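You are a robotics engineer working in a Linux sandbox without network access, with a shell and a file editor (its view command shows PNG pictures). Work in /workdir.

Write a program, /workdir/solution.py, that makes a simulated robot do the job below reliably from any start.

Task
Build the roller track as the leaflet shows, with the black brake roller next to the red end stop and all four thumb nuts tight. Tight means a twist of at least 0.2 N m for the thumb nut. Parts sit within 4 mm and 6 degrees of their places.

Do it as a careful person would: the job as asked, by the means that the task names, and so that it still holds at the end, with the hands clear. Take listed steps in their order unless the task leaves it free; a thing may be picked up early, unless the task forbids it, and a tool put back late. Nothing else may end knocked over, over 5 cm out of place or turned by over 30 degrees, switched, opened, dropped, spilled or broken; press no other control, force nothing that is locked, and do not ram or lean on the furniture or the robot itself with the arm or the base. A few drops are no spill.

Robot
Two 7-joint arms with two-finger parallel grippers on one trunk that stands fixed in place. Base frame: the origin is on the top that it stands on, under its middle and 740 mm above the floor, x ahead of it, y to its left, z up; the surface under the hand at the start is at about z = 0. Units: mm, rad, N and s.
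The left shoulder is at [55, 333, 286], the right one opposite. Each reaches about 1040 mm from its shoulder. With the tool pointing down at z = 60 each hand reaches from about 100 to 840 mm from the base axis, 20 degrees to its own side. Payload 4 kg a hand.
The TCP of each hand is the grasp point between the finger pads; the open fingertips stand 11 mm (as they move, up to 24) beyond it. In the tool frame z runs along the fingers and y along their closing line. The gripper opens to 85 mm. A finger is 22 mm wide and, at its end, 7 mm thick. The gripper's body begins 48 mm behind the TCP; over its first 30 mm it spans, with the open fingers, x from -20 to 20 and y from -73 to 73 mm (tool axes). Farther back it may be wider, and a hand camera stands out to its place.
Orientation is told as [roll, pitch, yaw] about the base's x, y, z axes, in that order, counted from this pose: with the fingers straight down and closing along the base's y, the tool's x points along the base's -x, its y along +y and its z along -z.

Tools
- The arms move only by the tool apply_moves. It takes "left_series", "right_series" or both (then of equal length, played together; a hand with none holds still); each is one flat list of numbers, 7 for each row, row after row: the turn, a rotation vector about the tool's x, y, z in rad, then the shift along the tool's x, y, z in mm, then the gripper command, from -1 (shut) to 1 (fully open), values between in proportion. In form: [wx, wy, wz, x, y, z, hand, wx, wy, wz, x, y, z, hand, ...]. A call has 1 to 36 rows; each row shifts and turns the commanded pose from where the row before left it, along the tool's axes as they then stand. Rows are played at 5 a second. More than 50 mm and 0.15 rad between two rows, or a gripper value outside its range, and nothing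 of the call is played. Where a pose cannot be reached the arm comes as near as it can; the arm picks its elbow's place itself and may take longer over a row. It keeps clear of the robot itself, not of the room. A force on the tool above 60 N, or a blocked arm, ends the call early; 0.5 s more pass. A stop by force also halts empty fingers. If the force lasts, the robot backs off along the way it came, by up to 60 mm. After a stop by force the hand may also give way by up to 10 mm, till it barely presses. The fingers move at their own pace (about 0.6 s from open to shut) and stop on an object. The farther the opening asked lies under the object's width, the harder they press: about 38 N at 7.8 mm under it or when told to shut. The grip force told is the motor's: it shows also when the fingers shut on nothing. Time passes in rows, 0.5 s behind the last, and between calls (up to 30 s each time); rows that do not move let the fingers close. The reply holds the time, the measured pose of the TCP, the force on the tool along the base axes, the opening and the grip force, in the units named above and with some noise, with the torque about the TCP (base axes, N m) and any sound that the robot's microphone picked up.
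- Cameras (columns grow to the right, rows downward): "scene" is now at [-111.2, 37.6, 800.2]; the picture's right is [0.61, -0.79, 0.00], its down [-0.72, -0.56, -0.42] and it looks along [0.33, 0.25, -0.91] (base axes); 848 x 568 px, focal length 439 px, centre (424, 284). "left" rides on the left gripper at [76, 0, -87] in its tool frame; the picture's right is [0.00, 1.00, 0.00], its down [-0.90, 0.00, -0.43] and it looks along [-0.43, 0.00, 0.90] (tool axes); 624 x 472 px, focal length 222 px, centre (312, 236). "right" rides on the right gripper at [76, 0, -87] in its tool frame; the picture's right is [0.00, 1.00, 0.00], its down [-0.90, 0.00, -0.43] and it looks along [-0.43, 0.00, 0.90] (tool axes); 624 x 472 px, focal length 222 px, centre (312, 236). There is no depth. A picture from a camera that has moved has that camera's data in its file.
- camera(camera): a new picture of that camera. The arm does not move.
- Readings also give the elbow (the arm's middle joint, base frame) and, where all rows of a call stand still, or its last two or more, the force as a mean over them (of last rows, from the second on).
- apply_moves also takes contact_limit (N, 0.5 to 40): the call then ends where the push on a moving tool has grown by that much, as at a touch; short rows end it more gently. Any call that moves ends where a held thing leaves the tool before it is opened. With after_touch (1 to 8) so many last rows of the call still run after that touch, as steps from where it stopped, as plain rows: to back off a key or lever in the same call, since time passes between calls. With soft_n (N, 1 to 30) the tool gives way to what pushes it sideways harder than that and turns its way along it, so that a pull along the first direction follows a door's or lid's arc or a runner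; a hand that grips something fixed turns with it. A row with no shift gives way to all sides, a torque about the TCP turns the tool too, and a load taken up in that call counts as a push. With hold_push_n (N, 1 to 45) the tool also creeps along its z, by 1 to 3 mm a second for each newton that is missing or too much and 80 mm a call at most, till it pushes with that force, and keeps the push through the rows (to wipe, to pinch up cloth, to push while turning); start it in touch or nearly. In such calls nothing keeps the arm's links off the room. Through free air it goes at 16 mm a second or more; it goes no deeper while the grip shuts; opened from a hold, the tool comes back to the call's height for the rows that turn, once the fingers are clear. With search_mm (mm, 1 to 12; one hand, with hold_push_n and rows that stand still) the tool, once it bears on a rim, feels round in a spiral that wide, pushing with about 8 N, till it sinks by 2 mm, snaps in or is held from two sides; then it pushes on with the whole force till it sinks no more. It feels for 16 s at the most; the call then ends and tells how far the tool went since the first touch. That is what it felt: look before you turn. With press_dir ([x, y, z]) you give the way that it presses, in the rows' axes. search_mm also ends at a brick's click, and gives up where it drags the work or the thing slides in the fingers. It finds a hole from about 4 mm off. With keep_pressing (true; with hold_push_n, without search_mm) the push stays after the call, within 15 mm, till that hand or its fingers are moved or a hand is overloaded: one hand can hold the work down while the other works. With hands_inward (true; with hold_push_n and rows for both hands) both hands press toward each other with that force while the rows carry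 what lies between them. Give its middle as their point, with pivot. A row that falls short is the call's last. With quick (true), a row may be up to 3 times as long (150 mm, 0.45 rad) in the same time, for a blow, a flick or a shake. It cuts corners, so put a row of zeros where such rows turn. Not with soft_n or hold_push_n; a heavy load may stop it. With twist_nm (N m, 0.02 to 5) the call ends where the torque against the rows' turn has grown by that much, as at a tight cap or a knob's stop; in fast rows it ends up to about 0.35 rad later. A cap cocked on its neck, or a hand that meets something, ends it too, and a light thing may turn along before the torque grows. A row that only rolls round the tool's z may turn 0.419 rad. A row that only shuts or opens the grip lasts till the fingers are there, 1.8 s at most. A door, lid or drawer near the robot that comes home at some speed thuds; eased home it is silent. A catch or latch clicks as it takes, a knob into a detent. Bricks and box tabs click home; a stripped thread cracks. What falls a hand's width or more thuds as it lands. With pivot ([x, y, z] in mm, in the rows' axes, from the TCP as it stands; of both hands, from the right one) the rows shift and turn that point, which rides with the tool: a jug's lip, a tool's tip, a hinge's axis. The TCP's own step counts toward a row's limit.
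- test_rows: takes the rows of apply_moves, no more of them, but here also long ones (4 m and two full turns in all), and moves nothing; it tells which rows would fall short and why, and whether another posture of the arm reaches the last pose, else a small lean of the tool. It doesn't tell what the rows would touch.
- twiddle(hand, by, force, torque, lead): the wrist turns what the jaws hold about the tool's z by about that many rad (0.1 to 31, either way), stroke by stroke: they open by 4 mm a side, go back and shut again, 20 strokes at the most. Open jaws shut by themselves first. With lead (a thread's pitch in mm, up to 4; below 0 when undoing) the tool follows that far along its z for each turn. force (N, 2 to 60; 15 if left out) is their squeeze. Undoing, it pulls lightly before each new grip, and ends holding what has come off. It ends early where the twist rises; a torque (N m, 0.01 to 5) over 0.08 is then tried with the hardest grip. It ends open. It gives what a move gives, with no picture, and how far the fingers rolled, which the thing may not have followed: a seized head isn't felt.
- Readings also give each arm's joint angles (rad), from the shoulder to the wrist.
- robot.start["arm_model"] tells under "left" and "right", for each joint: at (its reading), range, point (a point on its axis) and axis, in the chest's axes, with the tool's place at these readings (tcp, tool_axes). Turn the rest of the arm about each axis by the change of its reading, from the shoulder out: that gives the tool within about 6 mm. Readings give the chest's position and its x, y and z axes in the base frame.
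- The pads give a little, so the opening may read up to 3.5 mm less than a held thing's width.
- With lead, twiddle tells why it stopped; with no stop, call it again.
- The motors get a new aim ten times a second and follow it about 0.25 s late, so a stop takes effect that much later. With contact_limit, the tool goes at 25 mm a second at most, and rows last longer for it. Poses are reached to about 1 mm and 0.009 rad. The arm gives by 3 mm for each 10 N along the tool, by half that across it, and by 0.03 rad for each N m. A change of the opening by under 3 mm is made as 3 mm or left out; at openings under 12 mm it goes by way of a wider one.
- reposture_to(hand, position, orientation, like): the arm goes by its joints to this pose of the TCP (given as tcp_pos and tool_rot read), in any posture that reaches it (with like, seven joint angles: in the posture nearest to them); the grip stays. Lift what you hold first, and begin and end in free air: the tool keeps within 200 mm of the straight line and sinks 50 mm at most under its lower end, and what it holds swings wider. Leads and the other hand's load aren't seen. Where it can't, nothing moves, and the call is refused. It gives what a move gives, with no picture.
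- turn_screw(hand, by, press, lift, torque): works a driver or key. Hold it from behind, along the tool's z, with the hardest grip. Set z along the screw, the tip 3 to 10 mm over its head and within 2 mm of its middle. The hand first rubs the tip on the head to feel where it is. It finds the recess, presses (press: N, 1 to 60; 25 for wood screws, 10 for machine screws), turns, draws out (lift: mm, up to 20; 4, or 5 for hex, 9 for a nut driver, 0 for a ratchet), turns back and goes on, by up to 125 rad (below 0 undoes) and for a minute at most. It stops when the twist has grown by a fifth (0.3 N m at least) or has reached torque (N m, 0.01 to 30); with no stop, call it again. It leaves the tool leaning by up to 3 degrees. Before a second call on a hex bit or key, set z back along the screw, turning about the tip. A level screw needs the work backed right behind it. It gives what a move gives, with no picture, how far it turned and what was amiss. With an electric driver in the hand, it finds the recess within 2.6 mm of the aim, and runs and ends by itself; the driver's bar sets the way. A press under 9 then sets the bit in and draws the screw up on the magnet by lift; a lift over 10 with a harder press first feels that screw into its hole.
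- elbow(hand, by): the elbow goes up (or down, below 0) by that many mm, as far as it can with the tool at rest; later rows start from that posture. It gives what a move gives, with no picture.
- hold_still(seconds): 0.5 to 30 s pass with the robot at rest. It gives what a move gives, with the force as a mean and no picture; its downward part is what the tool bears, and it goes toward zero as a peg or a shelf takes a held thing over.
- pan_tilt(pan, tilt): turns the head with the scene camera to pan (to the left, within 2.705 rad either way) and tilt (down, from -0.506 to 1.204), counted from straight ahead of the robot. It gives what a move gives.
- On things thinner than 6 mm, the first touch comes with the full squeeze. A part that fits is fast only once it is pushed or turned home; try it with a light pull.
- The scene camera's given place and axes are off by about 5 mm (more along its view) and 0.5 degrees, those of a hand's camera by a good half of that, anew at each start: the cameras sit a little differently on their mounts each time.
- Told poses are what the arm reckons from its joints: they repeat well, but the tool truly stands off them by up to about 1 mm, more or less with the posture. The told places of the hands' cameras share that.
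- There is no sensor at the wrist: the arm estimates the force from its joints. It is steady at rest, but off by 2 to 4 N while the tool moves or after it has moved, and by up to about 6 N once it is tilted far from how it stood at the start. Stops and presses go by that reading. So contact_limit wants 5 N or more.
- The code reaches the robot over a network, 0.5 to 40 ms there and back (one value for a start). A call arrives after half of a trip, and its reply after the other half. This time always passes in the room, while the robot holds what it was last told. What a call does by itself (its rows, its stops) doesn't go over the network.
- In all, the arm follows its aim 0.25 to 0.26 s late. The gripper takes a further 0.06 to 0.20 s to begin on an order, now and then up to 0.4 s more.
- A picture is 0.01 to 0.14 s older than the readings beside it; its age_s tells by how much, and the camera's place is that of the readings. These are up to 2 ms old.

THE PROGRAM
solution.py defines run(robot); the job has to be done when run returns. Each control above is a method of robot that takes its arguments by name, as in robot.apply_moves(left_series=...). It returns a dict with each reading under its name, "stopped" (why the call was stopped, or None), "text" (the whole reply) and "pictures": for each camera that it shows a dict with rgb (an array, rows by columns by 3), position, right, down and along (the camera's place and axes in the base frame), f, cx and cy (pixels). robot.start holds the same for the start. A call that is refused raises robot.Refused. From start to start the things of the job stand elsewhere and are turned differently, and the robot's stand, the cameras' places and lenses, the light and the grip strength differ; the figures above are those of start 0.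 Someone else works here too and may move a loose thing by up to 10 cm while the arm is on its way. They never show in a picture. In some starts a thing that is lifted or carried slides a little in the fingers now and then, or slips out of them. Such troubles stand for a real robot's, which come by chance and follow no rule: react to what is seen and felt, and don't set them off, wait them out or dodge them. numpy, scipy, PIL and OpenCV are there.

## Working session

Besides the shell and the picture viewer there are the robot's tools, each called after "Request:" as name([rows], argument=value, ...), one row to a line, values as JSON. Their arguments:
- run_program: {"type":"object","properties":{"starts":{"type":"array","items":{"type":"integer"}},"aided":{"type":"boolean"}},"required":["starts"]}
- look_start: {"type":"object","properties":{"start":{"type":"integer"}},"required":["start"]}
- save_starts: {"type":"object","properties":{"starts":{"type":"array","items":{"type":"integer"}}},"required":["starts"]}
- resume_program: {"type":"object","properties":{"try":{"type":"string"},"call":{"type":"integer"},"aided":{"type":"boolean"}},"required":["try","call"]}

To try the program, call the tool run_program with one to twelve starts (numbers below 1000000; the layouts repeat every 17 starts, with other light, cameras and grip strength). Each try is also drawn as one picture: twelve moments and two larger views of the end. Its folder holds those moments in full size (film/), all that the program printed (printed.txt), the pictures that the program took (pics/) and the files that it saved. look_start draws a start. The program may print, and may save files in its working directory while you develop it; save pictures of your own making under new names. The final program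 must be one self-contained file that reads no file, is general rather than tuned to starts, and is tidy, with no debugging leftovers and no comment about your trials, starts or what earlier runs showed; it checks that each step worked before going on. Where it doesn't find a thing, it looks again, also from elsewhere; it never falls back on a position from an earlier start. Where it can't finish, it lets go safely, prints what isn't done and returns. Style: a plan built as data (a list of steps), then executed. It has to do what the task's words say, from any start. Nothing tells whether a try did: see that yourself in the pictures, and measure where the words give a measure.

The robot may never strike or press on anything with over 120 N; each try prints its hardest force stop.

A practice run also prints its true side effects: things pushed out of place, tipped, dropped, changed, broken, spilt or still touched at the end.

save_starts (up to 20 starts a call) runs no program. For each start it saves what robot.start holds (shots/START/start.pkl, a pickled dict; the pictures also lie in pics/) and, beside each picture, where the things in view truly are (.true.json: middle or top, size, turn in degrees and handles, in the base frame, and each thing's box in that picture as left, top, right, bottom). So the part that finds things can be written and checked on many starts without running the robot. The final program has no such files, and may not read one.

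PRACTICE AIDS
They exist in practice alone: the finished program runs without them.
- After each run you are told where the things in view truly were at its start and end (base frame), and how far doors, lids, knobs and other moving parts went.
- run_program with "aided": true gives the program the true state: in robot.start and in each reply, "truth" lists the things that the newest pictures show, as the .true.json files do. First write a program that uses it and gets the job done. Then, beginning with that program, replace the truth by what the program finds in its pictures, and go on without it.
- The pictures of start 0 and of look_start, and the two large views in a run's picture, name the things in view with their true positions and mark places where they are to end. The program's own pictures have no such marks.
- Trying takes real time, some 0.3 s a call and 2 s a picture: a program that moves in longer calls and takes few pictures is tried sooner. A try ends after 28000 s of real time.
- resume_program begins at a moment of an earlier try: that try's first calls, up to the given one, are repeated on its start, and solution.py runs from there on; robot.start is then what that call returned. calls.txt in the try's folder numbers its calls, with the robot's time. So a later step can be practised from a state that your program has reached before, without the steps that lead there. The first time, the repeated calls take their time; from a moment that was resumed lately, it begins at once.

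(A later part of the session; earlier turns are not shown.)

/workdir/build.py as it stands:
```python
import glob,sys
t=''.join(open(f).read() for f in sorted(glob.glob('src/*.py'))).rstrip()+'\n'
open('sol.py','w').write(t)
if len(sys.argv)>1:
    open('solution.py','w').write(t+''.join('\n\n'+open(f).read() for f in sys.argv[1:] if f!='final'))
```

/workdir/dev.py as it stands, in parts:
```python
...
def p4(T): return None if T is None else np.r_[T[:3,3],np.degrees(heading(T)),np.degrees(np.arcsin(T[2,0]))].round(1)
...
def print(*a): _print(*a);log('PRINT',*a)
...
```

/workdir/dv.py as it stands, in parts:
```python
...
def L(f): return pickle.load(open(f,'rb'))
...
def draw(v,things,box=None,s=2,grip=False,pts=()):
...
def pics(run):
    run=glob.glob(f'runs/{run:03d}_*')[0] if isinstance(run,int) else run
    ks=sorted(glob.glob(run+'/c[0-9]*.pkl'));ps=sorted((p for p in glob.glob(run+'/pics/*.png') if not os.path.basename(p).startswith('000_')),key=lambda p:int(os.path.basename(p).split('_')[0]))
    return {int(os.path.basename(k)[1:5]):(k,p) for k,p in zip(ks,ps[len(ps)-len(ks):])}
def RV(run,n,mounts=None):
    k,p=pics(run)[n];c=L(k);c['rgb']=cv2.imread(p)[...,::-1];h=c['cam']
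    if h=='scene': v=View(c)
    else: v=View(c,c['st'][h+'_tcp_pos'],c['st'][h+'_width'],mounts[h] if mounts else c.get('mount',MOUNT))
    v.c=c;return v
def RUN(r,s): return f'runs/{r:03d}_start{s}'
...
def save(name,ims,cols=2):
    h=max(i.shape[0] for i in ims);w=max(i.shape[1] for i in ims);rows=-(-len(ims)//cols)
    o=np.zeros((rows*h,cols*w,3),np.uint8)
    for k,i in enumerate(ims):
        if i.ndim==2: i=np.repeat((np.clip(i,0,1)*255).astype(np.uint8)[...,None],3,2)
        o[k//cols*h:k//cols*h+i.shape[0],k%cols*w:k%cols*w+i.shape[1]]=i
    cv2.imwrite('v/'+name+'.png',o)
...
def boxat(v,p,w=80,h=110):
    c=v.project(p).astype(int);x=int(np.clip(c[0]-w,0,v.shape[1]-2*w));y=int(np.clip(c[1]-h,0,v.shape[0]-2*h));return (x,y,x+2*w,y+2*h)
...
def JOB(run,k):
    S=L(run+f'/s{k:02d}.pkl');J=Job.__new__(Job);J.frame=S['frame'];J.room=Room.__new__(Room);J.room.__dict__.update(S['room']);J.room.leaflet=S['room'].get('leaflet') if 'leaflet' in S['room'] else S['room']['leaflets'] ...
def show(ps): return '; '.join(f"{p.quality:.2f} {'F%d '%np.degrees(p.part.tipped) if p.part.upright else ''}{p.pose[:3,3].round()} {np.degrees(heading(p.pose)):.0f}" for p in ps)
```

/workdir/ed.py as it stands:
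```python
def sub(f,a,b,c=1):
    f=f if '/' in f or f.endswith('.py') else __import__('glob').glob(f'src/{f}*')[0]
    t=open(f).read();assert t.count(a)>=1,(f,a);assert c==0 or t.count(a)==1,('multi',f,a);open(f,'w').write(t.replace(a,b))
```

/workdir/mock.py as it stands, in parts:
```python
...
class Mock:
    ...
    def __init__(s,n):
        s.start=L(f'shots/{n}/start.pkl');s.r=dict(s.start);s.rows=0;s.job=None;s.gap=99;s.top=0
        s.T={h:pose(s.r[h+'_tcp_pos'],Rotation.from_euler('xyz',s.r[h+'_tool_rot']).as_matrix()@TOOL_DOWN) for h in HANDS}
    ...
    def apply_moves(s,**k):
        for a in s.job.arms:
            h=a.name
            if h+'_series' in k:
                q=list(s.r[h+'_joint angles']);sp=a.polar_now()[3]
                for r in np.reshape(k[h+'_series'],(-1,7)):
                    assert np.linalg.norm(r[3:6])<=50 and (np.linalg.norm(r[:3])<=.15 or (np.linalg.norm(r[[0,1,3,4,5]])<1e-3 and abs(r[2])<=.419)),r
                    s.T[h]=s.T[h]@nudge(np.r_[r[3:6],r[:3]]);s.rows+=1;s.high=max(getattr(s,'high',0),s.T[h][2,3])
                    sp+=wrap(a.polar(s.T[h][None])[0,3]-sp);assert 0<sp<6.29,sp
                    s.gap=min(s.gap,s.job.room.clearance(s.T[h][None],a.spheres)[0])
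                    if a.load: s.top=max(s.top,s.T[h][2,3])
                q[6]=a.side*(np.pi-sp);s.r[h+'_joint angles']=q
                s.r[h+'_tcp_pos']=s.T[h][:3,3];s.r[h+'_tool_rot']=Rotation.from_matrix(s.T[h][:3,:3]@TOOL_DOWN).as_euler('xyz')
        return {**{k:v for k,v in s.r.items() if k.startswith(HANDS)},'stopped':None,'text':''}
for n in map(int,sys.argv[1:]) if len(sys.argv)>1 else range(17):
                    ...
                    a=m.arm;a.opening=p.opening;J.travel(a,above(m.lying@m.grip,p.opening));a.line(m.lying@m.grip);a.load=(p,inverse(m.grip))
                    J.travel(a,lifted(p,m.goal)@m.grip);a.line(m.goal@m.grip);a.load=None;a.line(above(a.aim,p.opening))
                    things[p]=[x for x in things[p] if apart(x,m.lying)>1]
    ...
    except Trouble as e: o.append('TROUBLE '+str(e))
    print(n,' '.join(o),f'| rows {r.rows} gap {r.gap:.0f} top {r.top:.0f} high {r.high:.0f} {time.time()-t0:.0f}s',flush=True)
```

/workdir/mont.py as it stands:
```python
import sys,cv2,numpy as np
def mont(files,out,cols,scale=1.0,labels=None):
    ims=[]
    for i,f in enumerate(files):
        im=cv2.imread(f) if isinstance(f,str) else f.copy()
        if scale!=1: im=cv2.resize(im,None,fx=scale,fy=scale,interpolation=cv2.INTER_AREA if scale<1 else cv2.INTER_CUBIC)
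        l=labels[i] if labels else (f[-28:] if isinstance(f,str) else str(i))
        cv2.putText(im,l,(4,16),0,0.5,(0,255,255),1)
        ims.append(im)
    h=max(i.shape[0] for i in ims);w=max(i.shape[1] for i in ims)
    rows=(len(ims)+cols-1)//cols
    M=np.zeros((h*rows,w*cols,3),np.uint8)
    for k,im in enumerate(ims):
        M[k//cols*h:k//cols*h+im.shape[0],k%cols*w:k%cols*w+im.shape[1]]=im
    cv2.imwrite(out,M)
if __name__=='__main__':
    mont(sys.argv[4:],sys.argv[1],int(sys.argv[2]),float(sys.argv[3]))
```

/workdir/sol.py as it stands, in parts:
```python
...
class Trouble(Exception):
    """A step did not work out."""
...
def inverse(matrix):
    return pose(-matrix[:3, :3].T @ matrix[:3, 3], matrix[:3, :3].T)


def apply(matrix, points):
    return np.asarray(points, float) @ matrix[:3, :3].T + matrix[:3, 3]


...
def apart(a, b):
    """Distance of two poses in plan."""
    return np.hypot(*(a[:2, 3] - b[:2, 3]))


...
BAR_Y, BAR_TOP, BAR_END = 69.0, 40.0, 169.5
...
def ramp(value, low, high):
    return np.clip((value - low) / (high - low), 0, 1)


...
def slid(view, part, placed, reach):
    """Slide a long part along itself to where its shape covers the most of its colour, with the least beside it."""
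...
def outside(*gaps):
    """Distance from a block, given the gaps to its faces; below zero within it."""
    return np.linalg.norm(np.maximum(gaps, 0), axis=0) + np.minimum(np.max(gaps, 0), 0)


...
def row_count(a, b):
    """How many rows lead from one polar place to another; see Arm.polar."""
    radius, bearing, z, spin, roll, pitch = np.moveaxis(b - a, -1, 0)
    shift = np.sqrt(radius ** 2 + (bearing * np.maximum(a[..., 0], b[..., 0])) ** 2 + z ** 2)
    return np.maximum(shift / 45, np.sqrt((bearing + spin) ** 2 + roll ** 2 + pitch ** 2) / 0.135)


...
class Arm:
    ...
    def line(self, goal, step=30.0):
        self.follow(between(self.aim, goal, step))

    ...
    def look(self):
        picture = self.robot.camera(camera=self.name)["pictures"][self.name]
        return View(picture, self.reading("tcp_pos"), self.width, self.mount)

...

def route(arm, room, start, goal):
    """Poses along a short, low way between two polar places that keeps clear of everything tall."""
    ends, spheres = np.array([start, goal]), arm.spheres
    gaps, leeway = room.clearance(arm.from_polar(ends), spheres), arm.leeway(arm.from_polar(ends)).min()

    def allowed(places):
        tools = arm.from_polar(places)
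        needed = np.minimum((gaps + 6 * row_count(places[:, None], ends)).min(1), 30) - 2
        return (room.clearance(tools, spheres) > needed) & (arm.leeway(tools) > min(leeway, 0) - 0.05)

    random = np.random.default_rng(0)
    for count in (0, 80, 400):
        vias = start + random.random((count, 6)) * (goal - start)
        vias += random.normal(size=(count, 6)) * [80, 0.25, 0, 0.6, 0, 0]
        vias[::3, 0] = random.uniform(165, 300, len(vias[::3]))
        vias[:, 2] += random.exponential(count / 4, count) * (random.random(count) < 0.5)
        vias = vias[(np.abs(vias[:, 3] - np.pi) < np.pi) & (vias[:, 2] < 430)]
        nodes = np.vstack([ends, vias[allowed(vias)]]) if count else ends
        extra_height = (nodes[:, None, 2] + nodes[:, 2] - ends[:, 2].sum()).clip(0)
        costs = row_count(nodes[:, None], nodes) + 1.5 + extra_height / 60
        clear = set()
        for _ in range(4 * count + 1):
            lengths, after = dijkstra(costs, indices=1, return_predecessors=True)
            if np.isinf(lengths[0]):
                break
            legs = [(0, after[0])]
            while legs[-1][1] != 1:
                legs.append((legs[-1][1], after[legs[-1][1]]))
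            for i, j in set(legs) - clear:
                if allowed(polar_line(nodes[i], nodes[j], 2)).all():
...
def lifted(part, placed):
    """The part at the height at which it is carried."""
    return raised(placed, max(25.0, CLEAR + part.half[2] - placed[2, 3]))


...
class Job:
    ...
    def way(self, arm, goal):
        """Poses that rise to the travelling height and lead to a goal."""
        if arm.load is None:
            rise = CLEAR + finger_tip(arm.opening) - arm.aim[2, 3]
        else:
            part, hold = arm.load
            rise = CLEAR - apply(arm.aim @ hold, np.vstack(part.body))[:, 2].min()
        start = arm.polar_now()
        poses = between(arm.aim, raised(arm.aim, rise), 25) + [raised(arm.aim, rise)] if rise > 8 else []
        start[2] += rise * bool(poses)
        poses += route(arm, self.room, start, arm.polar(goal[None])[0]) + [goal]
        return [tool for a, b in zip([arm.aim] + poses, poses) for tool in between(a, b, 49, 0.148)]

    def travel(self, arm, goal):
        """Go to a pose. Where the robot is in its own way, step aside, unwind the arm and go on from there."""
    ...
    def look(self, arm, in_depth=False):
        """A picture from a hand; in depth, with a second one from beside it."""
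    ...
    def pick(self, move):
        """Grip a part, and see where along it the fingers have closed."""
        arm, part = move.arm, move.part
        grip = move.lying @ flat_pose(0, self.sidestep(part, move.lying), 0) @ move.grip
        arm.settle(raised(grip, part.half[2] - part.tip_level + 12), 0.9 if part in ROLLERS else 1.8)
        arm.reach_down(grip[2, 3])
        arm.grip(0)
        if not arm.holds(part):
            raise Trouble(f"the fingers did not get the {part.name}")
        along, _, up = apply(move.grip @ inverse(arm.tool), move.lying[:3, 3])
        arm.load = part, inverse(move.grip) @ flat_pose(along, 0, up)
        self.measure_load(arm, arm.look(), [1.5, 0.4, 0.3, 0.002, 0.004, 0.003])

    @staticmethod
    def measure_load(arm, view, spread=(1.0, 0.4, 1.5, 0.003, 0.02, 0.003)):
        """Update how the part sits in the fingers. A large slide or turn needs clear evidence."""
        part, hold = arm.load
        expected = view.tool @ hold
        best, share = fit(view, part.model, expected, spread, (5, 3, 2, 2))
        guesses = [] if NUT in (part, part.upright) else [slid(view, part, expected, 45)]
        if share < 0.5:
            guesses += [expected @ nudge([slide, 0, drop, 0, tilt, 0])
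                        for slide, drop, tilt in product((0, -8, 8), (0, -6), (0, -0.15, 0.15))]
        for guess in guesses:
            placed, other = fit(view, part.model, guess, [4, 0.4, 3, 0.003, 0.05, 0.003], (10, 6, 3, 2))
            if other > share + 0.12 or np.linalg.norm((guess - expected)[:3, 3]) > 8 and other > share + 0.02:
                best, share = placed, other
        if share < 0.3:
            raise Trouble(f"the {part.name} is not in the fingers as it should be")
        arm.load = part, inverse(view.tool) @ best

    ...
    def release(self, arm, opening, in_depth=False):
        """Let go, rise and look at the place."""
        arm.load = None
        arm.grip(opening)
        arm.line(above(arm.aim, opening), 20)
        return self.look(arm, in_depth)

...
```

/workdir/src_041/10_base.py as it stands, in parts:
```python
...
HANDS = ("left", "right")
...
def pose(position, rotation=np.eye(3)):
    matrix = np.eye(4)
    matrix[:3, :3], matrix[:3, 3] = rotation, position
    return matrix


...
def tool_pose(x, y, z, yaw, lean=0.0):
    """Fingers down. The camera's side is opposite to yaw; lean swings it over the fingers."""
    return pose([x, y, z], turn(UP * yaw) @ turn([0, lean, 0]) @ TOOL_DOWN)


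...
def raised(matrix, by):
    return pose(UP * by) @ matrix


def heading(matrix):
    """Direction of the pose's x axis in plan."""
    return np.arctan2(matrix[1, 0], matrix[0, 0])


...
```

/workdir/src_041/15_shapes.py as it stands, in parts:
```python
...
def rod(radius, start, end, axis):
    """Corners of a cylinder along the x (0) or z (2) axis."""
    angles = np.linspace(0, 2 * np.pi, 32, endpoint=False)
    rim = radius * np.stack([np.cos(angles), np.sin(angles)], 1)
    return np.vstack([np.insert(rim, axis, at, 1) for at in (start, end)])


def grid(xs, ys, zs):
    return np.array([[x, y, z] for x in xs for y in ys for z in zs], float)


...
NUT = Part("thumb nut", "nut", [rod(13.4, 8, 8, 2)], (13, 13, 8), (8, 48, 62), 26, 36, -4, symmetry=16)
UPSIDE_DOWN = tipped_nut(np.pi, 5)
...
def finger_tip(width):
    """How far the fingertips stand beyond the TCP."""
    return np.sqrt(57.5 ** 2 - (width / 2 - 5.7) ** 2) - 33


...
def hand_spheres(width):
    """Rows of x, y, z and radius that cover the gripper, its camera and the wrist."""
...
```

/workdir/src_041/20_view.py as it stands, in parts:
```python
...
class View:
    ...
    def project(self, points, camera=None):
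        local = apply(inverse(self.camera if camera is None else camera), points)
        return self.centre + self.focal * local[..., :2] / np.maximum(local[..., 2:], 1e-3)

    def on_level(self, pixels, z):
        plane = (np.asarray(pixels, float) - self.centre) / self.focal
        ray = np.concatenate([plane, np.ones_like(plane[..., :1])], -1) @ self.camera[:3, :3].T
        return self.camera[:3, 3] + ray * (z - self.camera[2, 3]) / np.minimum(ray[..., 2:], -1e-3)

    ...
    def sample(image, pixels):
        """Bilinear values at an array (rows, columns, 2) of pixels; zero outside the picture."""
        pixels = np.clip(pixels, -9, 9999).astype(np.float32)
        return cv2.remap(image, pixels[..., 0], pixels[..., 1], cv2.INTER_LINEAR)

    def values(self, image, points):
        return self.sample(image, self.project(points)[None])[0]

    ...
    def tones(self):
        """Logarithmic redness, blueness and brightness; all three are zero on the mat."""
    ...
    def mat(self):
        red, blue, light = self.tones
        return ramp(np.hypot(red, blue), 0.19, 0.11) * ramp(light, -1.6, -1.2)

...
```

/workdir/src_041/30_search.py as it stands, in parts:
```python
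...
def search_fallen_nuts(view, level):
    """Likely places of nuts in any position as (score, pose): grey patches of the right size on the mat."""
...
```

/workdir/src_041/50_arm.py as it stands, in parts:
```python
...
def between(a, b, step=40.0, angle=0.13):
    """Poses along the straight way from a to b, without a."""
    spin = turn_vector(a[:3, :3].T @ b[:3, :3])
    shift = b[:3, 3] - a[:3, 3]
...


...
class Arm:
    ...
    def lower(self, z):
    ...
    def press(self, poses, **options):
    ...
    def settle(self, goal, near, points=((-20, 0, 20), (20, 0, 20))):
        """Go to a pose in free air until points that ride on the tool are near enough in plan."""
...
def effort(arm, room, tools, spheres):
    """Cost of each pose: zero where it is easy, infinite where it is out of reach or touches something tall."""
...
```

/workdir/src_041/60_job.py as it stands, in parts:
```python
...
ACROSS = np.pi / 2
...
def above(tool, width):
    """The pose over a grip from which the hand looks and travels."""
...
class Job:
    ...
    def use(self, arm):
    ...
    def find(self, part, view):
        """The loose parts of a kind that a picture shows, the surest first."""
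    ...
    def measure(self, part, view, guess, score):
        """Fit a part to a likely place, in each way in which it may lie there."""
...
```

```bash
cd /workdir && python3 - <<'E'
from ed import sub
# rail moved along itself before the grip
sub('60','''        self.measure_load(arm, arm.look(), [1.5, 0.4, 0.3, 0.002, 0.004, 0.003])
''','''        self.measure_load(arm, arm.look(), [1.5, 0.4, 0.3, 0.002, 0.004, 0.003], min(part.half[0], 110))
        if apart(arm.tool @ arm.load[1], move.lying) > 15:
            self.release(arm, part.opening)
            raise Trouble(f"the {part.name} no longer lies where it was seen")
''')
sub('60','spread=(1.0, 0.4, 1.5, 0.003, 0.02, 0.003)):','spread=(1.0, 0.4, 1.5, 0.003, 0.02, 0.003), reach=45):')
sub('60','[slid(view, part, expected, 45)]','[slid(view, part, expected, reach)]')
# ways round the frame
sub('50','''def route(arm, room, start, goal):
    """Poses along a short, low way between two polar places that keeps clear of everything tall."""
''','''def over_frame(arm, frame, places):
    """For each pair of polar places, the share of the way between them that leads over the frame or close by it."""
    shares = np.linspace(0.05, 0.95, 10)[:, None, None, None]
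    radius, bearing = np.moveaxis(places[:, None, :2] * (1 - shares) + places[:, :2] * shares, -1, 0)
    points = arm.shoulder + radius[..., None] * np.stack([np.cos(bearing), np.sin(bearing), 0 * bearing], -1)
    x, y, _ = np.moveaxis(np.abs(apply(inverse(frame), points)), -1, 0)
    return ramp(outside(x - BAR_END, y - BAR_Y - 10), 70, 10).mean(0)


def route(arm, room, frame, start, goal):
    """Poses along a short, low way between two polar places that keeps clear of everything tall.

    A load goes round the frame where it can: it would be hard to get out of there."""
''')
sub('50','for count in (0, 80, 400):','for count in (0, 80, 400) if arm.load is None else (300, 500):')
sub('50','''        clear = set()
''','''        if arm.load is not None:
            costs += 6 * row_count(nodes[:, None], nodes) * over_frame(arm, frame, nodes)
        clear = set()
''')
sub('60','route(arm, self.room, start,','route(arm, self.room, self.frame, start,')
# mock: exposure
sub('mock.py',"                    if a.load: s.top=max(s.top,s.T[h][2,3])\n","""                    if a.load:
                        s.top=max(s.top,s.T[h][2,3]);p=np.abs(apply(inverse(s.job.frame),s.T[h][:3,3]))
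                        if s.T[h][2,3]>100 and 'hov' not in s.__dict__: s.ex[a.load[0].name[-3:]]+=[1,outside(p[0]-BAR_END,p[1]-79)<30,outside(p[0]-BAR_END,p[1]-79)<0]
""")
sub('mock.py',"s.gap=99;s.top=0","s.gap=99;s.top=0;s.ex=defaultdict(lambda:np.zeros(3,int))")
sub('mock.py',"J.travel(a,lifted(p,m.goal)@m.grip);a.line(m.goal@m.grip);","J.travel(a,lifted(p,m.goal)@m.grip);r.hov=1;a.line(m.goal@m.grip);del r.hov;")
sub('mock.py',"print(n,' '.join(o),","print(n,' '.join(o) if os.environ.get('V') else [x for x in o if 'NONE' in x or 'TROU' in x or 'relay' in x],' '.join(f'{k}{v}' for k,v in r.ex.items()),")
E
python3 build.py >/dev/null; (time python3 mock.py) 2>&1 | tail -22; cp sol.py /tmp/new_sol.py; mkdir -p /tmp/old && cat src_041/*.py > /tmp/old/sol.py && cp dv.py mont.py mock.py lay.pkl /tmp/old/ && ln -sfn /workdir/shots /tmp/old/shots && cd /tmp/old && python3 mock.py
```

```text
0 [] ler[71 23 18] top[15  4  3] ail[28 10  8] nut[72 12  8] | rows 748 gap 26 top 158 high 337 2s
1 [] ler[73 23 19] top[11  4  3] ail[42 12 10] nut[53 14  9] | rows 733 gap 26 top 321 high 368 3s
2 [] ler[55 30 25] top[12  4  3] ail[44  7  4] nut[83 12  8] | rows 746 gap 7 top 345 high 367 2s
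3 [] ler[60 23 19] top[13  4  3] ail[23  7  4] nut[69 12  8] | rows 752 gap 24 top 321 high 352 2s
4 [] ler[66 32 27] top[13  4  3] ail[42 11  9] nut[70 13  8] | rows 723 gap 29 top 262 high 330 2s
5 [] ler[64 27 22] top[15  4  3] ail[43 12 10] nut[71 12  8] | rows 728 gap 16 top 378 high 378 3s
6 [] ler[68 26 21] top[12  4  3] ail[41  9  7] nut[72 12  8] | rows 742 gap 28 top 141 high 330 2s
7 [] ler[55 30 26] top[14  4  3] ail[40  9  7] nut[59 13  8] | rows 733 gap 28 top 139 high 339 2s
8 [] ler[58 30 25] top[12  4  3] ail[48  6  4] nut[84 12  8] | rows 675 gap 16 top 391 high 391 2s
9 [] ler[62 28 23] top[9 4 3] ail[44  7  4] nut[64 13  8] | rows 796 gap 17 top 282 high 330 2s
10 [] ler[61 29 23] top[10  4  3] ail[36  8  4] nut[58 12  8] | rows 689 gap 23 top 273 high 330 2s
11 [] ler[64 25 20] top[10  4  3] ail[33  6  4] nut[64 13  8] | rows 709 gap 27 top 219 high 330 2s
12 [] ler[68 23 19] top[14  3  3] ail[26 11 10] nut[65 16  9] | rows 736 gap 31 top 161 high 346 2s
13 [] ler[62 24 19] top[13  4  3] ail[41 10  7] nut[69 15  9] | rows 796 gap 27 top 258 high 330 2s
14 [] ler[65 26 21] top[12  4  3] ail[36  6  4] nut[64 12  8] | rows 650 gap 21 top 210 high 520 2s
15 [] ler[91 24 19] top[14  4  3] ail[35  6  4] nut[61 16  9] | rows 685 gap 18 top 187 high 520 2s
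16 [] ler[62 24 19] top[13  4  3] ail[39 12  5] nut[68 16 12] | rows 783 gap 22 top 166 high 355 2s

real	0m39.509s
user	0m38.222s
sys	0m1.594s
0 [] ler[65 36 32] top[14  6  4] ail[25 10  8] nut[56 23 18] | rows 722 gap 26 top 141 high 337 2s
1 [] ler[63 33 29] top[10  4  3] ail[36 18 13] nut[47 25 13] | rows 710 gap 26 top 139 high 368 2s
2 [] ler[60 35 28] top[11  4  3] ail[33 24 16] nut[64 29 19] | rows 720 gap 7 top 139 high 367 2s
3 [] ler[56 30 23] top[12  4  3] ail[22 14 12] nut[57 28 25] | rows 734 gap 24 top 139 high 352 2s
4 [] ler[55 32 29] top[12  5  4] ail[33 22 20] nut[56 25 16] | rows 688 gap 29 top 141 high 330 2s
5 [] ler[62 34 30] top[15  6  5] ail[35 22 18] nut[56 24 13] | rows 703 gap 16 top 141 high 330 2s
6 [] ler[66 36 31] top[11  4  4] ail[33 18 14] nut[58 23 17] | rows 717 gap 38 top 141 high 330 2s
7 [] ler[57 30 27] top[11  4  3] ail[32 24 22] nut[60 24 19] | rows 725 gap 28 top 139 high 339 2s
8 [] ler[62 34 29] top[11  4  3] ail[32 22 19] nut[60 32 21] | rows 638 gap 16 top 139 high 367 2s
9 [] ler[57 33 28] top[9 4 3] ail[32 16  9] nut[56 29 17] | rows 771 gap 17 top 139 high 330 2s
10 [] ler[60 32 28] top[10  4  3] ail[32 15  9] nut[54 27 21] | rows 680 gap 23 top 139 high 330 2s
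11 [] ler[59 32 23] top[10  4  3] ail[31 19 11] nut[53 29 25] | rows 691 gap 27 top 139 high 330 2s
12 [] ler[61 34 30] top[13  6  4] ail[23 16 14] nut[61 29 19] | rows 721 gap 29 top 139 high 346 2s
13 [] ler[57 31 22] top[12  5  4] ail[35 26 23] nut[57 31 23] | rows 772 gap 27 top 139 high 330 2s
14 [] ler[59 31 24] top[11  4  3] ail[31 18 11] nut[57 30 23] | rows 631 gap 21 top 139 high 520 2s
15 [] ler[86 46 33] top[13  4  3] ail[33 21 17] nut[59 25 17] | rows 675 gap 18 top 139 high 520 2s
16 [] ler[59 28 21] top[13  4  3] ail[32 21 13] nut[62 18 12] | rows 767 gap 22 top 139 high 355 2s
```

```bash
cd /workdir && python3 - <<'E'
from ed import sub
sub('50','''    A load goes round the frame where it can: it would be hard to get out of there."""
''','''    A nut goes round the frame where it can: it would be hard to get out from between the rollers."""
    with_nut = arm.load is not None and arm.load[0] is NUT
''')
sub('50','for count in (0, 80, 400) if arm.load is None else (300, 500):','for count in (400, 800) if with_nut else (0, 80, 400):')
sub('50','''        if arm.load is not None:
            costs += 6 * row_count(nodes[:, None], nodes) * over_frame(arm, frame, nodes)
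''','''        if with_nut:
            costs += 6 * row_count(nodes[:, None], nodes) * over_frame(arm, frame, nodes) + extra_height / 3
''')
sub('mock.py',"s.top=max(s.top,s.T[h][2,3]);p=","s.top=max(s.top,s.T[h][2,3]*(a.load[0] is NUT));p=")
E
python3 build.py >/dev/null; (time python3 mock.py) 2>&1 | tail -22 | sed 's/ler.*nut/nut/'
```

```text
0 [] nut[69 12  8] | rows 735 gap 26 top 116 high 337 2s
1 [] nut[55 15 10] | rows 718 gap 26 top 116 high 368 3s
2 [] nut[68 17 13] | rows 724 gap 7 top 115 high 367 2s
3 [] nut[74 12  8] | rows 751 gap 24 top 116 high 352 2s
4 [] nut[61 17 12] | rows 693 gap 28 top 116 high 330 2s
5 [] nut[58 19 13] | rows 705 gap 16 top 116 high 330 3s
6 [] nut[65 16 12] | rows 724 gap 33 top 116 high 330 2s
7 [] nut[59 14  9] | rows 724 gap 28 top 116 high 339 2s
8 [] nut[62 18 13] | rows 640 gap 16 top 115 high 367 2s
9 [] nut[63 15  9] | rows 778 gap 17 top 116 high 330 2s
10 [] nut[55 13  8] | rows 681 gap 23 top 116 high 330 2s
11 [] nut[68 12  8] | rows 706 gap 27 top 116 high 330 2s
12 [] nut[70 16 12] | rows 730 gap 29 top 116 high 346 2s
13 [] nut[69 18 11] | rows 784 gap 27 top 116 high 330 2s
14 [] nut[61 13  9] | rows 635 gap 21 top 115 high 520 2s
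15 [] nut[63 17 10] | rows 679 gap 18 top 114 high 520 2s
16 [] nut[68 13  8] | rows 773 gap 22 top 116 high 355 2s

real	0m35.739s
user	0m34.501s
sys	0m1.580s
```

```bash
cd /workdir && python3 - <<'E'
from dv import *
run=RUN(41,45);F=L(run+'/s03.pkl')['frame'];S=L(run+'/s03.pkl')
m={h:a['mount'] for h,a in zip(HANDS,S['arms'])}
ims=[]
for n in (3,5,12,14):
    v=RV(run,n,m)
    g=grid(np.arange(-110,110,.5),np.arange(-200,200,.5),[8]).reshape(440,800,3)[...,[1,0,2]]
    im=v.sample(v.rgb,v.project(apply(F,g)))[...,::-1].astype(np.uint8).copy()
    for x in (-165,-145,145,165): cv2.line(im,(400+2*x,160),(400+2*x,280),(255,0,255),1)
    ims.append(im)
save('a',ims,2)
E
```

```text
(no output)
```

View /workdir/v/a.png

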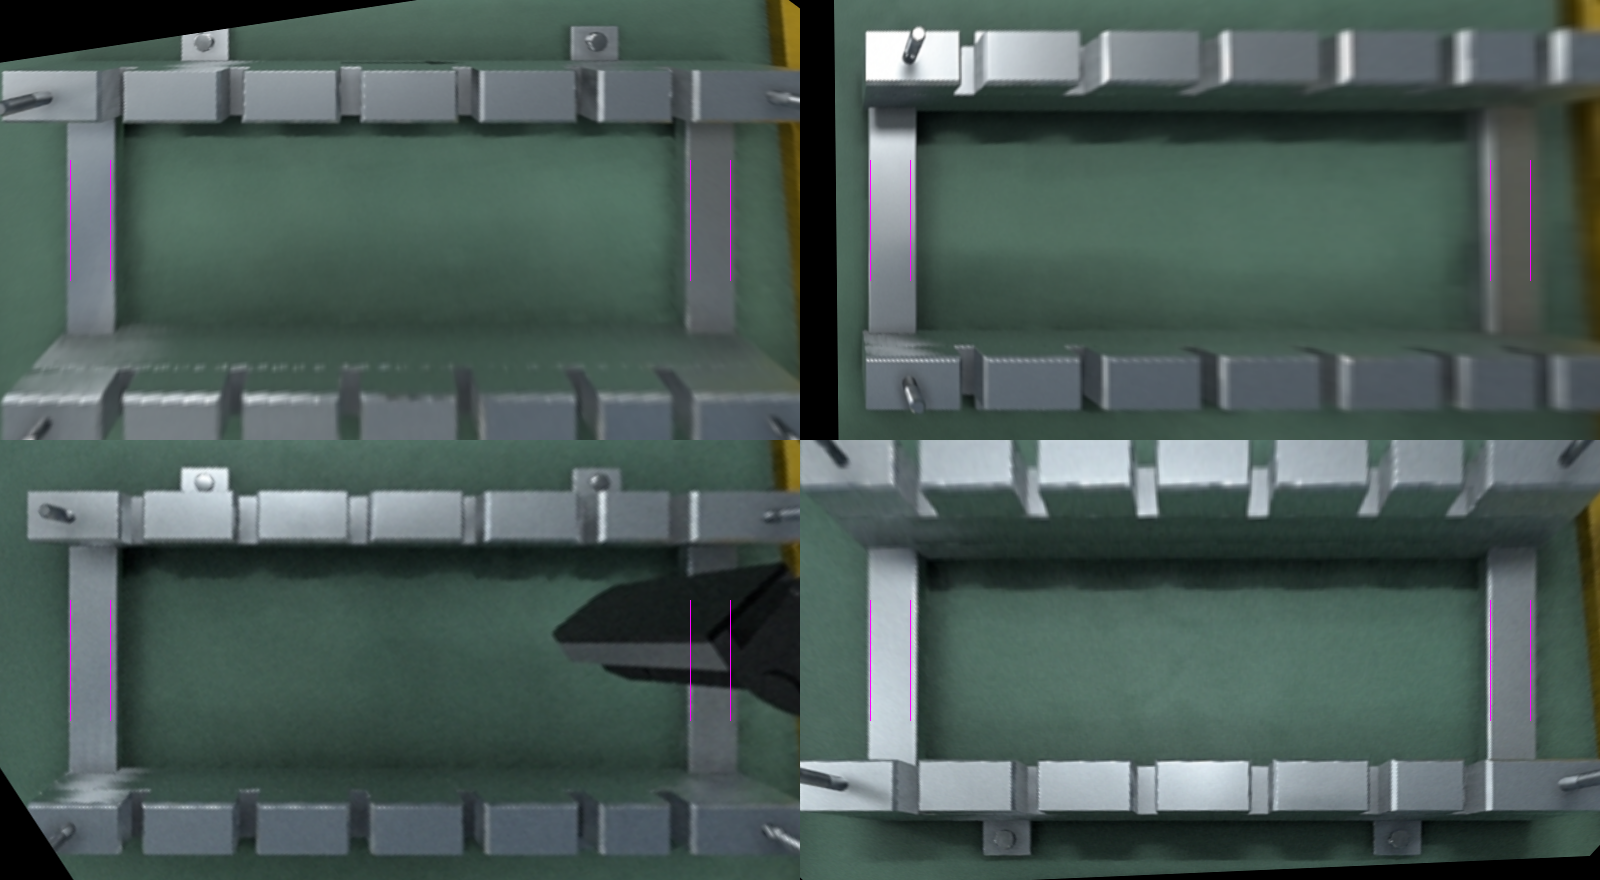

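```bash
cd /workdir && cat > x9.py <<'E'
def experiment(job):
    arm=job.arms[0];job.use(arm);F=job.frame
    def tr():
        arm.look();print([(apply(inverse(F),x['centre']).round(),x.get('tilt')) for x in job.robot.truth if x['name']=='thumb nut' and x['centre'][2]<40])
    best=min(((effort(arm,job.room,T[None],hand_spheres(0))[0],k,T) for k in (0,2) for T in [tool_pose(348,-95,24+finger_tip(0),heading(F)+ACROSS+k*ACROSS)]),key=lambda x:x[0])
    T=best[2];print(best[:2])
    arm.opening=0;job.travel(arm,above(T,0));tr()
    arm.settle(raised(T,25),1.0);arm.lower(T[2,3]-3);tr()
    for d in (20,20,30):
        arm.press(between(arm.aim,pose(F[:3,0]*d)@arm.aim,5));print(p4(inverse(F)@arm.tool));tr()
    arm.line(above(arm.aim,0));tr()
E
python3 res.py 41 45 16 x9.py
```

```text
resume at call 433
```

Request:
resume_program(try="041_start45", call=433, aided=true)

```text
start 45: the program ran to its end; ended at 709 s after 14 calls; force stops 0; side effects: none; picture: runs/042_start45/film.png
truly, at the start (base frame, mm): track roller middle [382.0, 505.0, 22.0], turned 80.0 degrees; track roller middle [375.0, 463.0, 22.0], turned 80.0 degrees; track roller middle [360.0, 378.0, 22.0], turned 80.0 degrees; track roller middle [353.0, 336.0, 22.0], turned 80.0 degrees; brake roller middle [368.0, 426.0, 22.0], turned 80.0 degrees; end stop middle [393.0, -277.0, 26.0], turned -87.0 degrees; guide rail middle [345.0, -145.0, 16.0], turned -5.0 degrees; guide rail middle [379.0, -211.0, 16.0], turned 2.0 degrees; thumb nut middle [63.0, -101.0, 8.0], turned -158.0 degrees; thumb nut middle [71.0, -208.0, 8.0], turned -167.0 degrees; thumb nut middle [157.0, -234.0, 8.0], turned 103.0 degrees; thumb nut middle [185.0, -290.0, 8.0], turned -103.0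 degrees; roller rest middle [368.0, 423.0, 6.0], turned -100.0 degrees; leaflet middle [592.0, 201.0, 133.0], turned -88.0 degrees; yellow route label middle [266.0, 756.0, 75.0], turned -90.0 degrees
truly, at the end (base frame, mm): track roller middle [304.0, 95.0, 30.0], turned 90.0 degrees; track roller middle [306.0, 45.0, 30.0], turned 90.0 degrees; track roller middle [306.0, 145.0, 30.0], turned 90.0 degrees; track roller middle [306.0, 195.0, 30.0], turned 90.0 degrees; brake roller middle [305.0, -5.0, 30.0], turned 90.0 degrees; end stop middle [305.0, -45.0, 40.0], turned -90.0 degrees; guide rail middle [237.0, 70.0, 56.0], turned -90.0 degrees; guide rail middle [373.0, 70.0, 56.0], turned 90.0 degrees; thumb nut middle [237.0, 222.0, 56.0], turned 164.0 degrees; thumb nut middle [237.0, -82.0, 56.0], turned 147.0 degrees; thumb nut middle [348.0, -102.0, 14.0], turned 113.0 degrees; thumb nut middle [373.0, 222.0, 56.0], turned 107.0 degrees; roll guide middle [285.0, -425.0, 27.0], turned -90.0 degrees; network card middle [380.0, -450.0, 26.0], turned -90.0 degrees; roll guide middle [285.0, -475.0, 27.0], turned -90.0 degrees; narrow label roll middle [405.0, -605.0, 37.0], turned 0.0 degrees
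(np.float64(0.0), 0)
[(array([166.,  43.,  16.]), 180)]
[(array([166.,  43.,  16.]), 180)]
[185.4  42.7  43.4 -90.3   0.2]
[(array([173.,  43.,  14.]), 141)]
[206.4  42.8  31.4 -90.3   0.2]
[(array([173.,  43.,  14.]), 141)]
[234.5  44.   24.2 -90.2   0. ]
[(array([173.,  43.,  14.]), 141)]
[(array([173.,  43.,  14.]), 141)]
```

```bash
cd /workdir && python3 - <<'E'
from ed import sub
sub('20','''        """All of a nut: its shaded faces take on the mat's hue."""
        return np.maximum(self.nut, ramp(self.tones[2], -0.85, -1.15))
''','''        """All of a nut: its shaded faces take on the mat's hue."""
        return np.maximum(self.black, ramp(self.tones[2], -0.85, -1.15) * (1 - self.red) * (1 - self.blue))
''')
sub('30','''    """Likely places of nuts in any position as (score, pose): grey patches of the right size on the mat."""
    patches = (np.maximum(view.dark, view.brass) * view.free > 0.5).astype(np.uint8)
    _, _, stats, centres = cv2.connectedComponentsWithStats(cv2.morphologyEx(patches, cv2.MORPH_OPEN, np.ones((3, 3))))
    middles = view.on_level(centres[1:], level)
    scale = view.focal / apply(inverse(view.camera), middles)[:, 2]
    areas, spans = stats[1:, cv2.CC_STAT_AREA] / scale ** 2, stats[1:, 2:4].max(1) / scale
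    return [(view.values(view.mat, middle + rod(25, 0, 0, 2)).mean(), pose(middle))
            for middle in middles[(areas > 250) & (areas < 1100) & (spans < 48)]]
''','''    """Likely places of nuts in any position as (score, pose): dark patches of the right size, by the mat."""
    brass, places = view.brass * (1 - cv2.erode(view.yellow, np.ones((5, 5)))), []
    for dark in (view.dark, view.black, view.black * (view.tones[2] < -0.8)):
        patches = (np.maximum(dark, brass) * view.free > 0.5).astype(np.uint8)
        patches = cv2.morphologyEx(patches, cv2.MORPH_OPEN, np.ones((3, 3)))
        _, _, stats, centres = cv2.connectedComponentsWithStats(patches)
        middles = view.on_level(centres[1:], level)
        scale = view.focal / apply(inverse(view.camera), middles)[:, 2]
        areas, spans = stats[1:, cv2.CC_STAT_AREA] / scale ** 2, stats[1:, 2:4].max(1) / scale
        for middle in middles[(areas > 250) & (areas < 1100) & (spans < 48)]:
            if all(apart(pose(middle), place) > 8 for _, place in places):
                ring = middle + rod(25, 0, 0, 2)
                places.append((view.values(view.mat + 0.5 * view.metal, ring).mean(), pose(middle)))
    return places
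''')
E
python3 build.py >/dev/null; cat > t14.py <<'E'
from dv import *
import sys
ims=[]
for run,k,ns in (('runs/041_start45',16,None),('runs/042_start45',16,None)):
    J=JOB('runs/041_start45',k);J.upset={NUT};F=J.frame
    for n in list(pics(run)):
        if run[5:8]=='041' and not 262<n<490: continue
        v=RV(run,n);t=[x for x in v.c['truth'] if x['name']=='thumb nut' and 10<x['centre'][2]<40]
        if not t: continue
        p=np.array(t[0]['centre']);vis=v.values(v.free,p+rod(12,0,0,2)).mean()
        if vis<.6: continue
        c=[(s,g) for s,g in search_fallen_nuts(v,5) if np.linalg.norm(v.project(g[:3,3])-v.project(p))<15]
        f=J.find(NUT,v)
        print(run[5:8],n,'vis %.1f d %.0f'%(vis,np.linalg.norm(v.camera[:3,3]-p)),[round(float(s),2) for s,g in c],[show([J.measure(UPSIDE_DOWN,v,g,s)]) for s,g in c],'|',show(f))
        ims.append(draw(v,[(x.part.solids,x.pose) for x in f],boxat(v,p,50,45),3))
save('a',ims,6)
E
python3 t14.py
```

```text
041 263 vis 1.0 d 248 [] [] | 
041 355 vis 1.0 d 202 [0.57] ['0.19 F180 [ 337. -101.   45.] 10'] | 
041 440 vis 1.0 d 321 [0.67] ['0.47 F180 [351. -98.   5.] -6'] | 0.47 F180 [351. -98.   5.] -6
041 448 vis 1.0 d 376 [0.8] ['0.36 F180 [346. -90.   5.] -4'] | 
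041 453 vis 1.0 d 664 [0.75] ['0.31 F180 [350. -73.   5.] 0'] | 
041 461 vis 0.6 d 324 [] [] | 
041 462 vis 1.0 d 909 [0.74] ['0.49 F180 [353. -94.   5.] -0'] | 0.49 F180 [353. -94.   5.] -0
041 468 vis 1.0 d 322 [] [] | 
041 472 vis 1.0 d 598 [] [] | 
041 476 vis 1.0 d 377 [0.79] ['0.44 F180 [346. -90.   5.] -2'] | 
041 478 vis 1.0 d 726 [0.33, 0.0] ['0.00 F180 [379. -54.   5.] 0', '0.13 F180 [334. -77.   5.] -0'] | 
041 481 vis 1.0 d 665 [0.67] ['0.20 F180 [351. -66.   5.] 1'] | 
042 3 vis 1.0 d 199 [0.8] ['0.45 F180 [336. -95.  45.] 5'] | 
042 6 vis 0.7 d 145 [0.72] ['0.33 F180 [353. -95.   5.] -14'] | 0.48 F90 [347. -95.  13.] 30
042 10 vis 0.9 d 137 [0.64] ['0.30 F180 [353. -97.   5.] 7'] | 
042 12 vis 1.0 d 140 [0.79] ['0.20 F180 [353. -94.   5.] -5'] | 
042 14 vis 1.0 d 208 [0.78] ['0.46 F180 [352. -98.   5.] 22'] | 0.46 F180 [352. -98.   5.] 22
```

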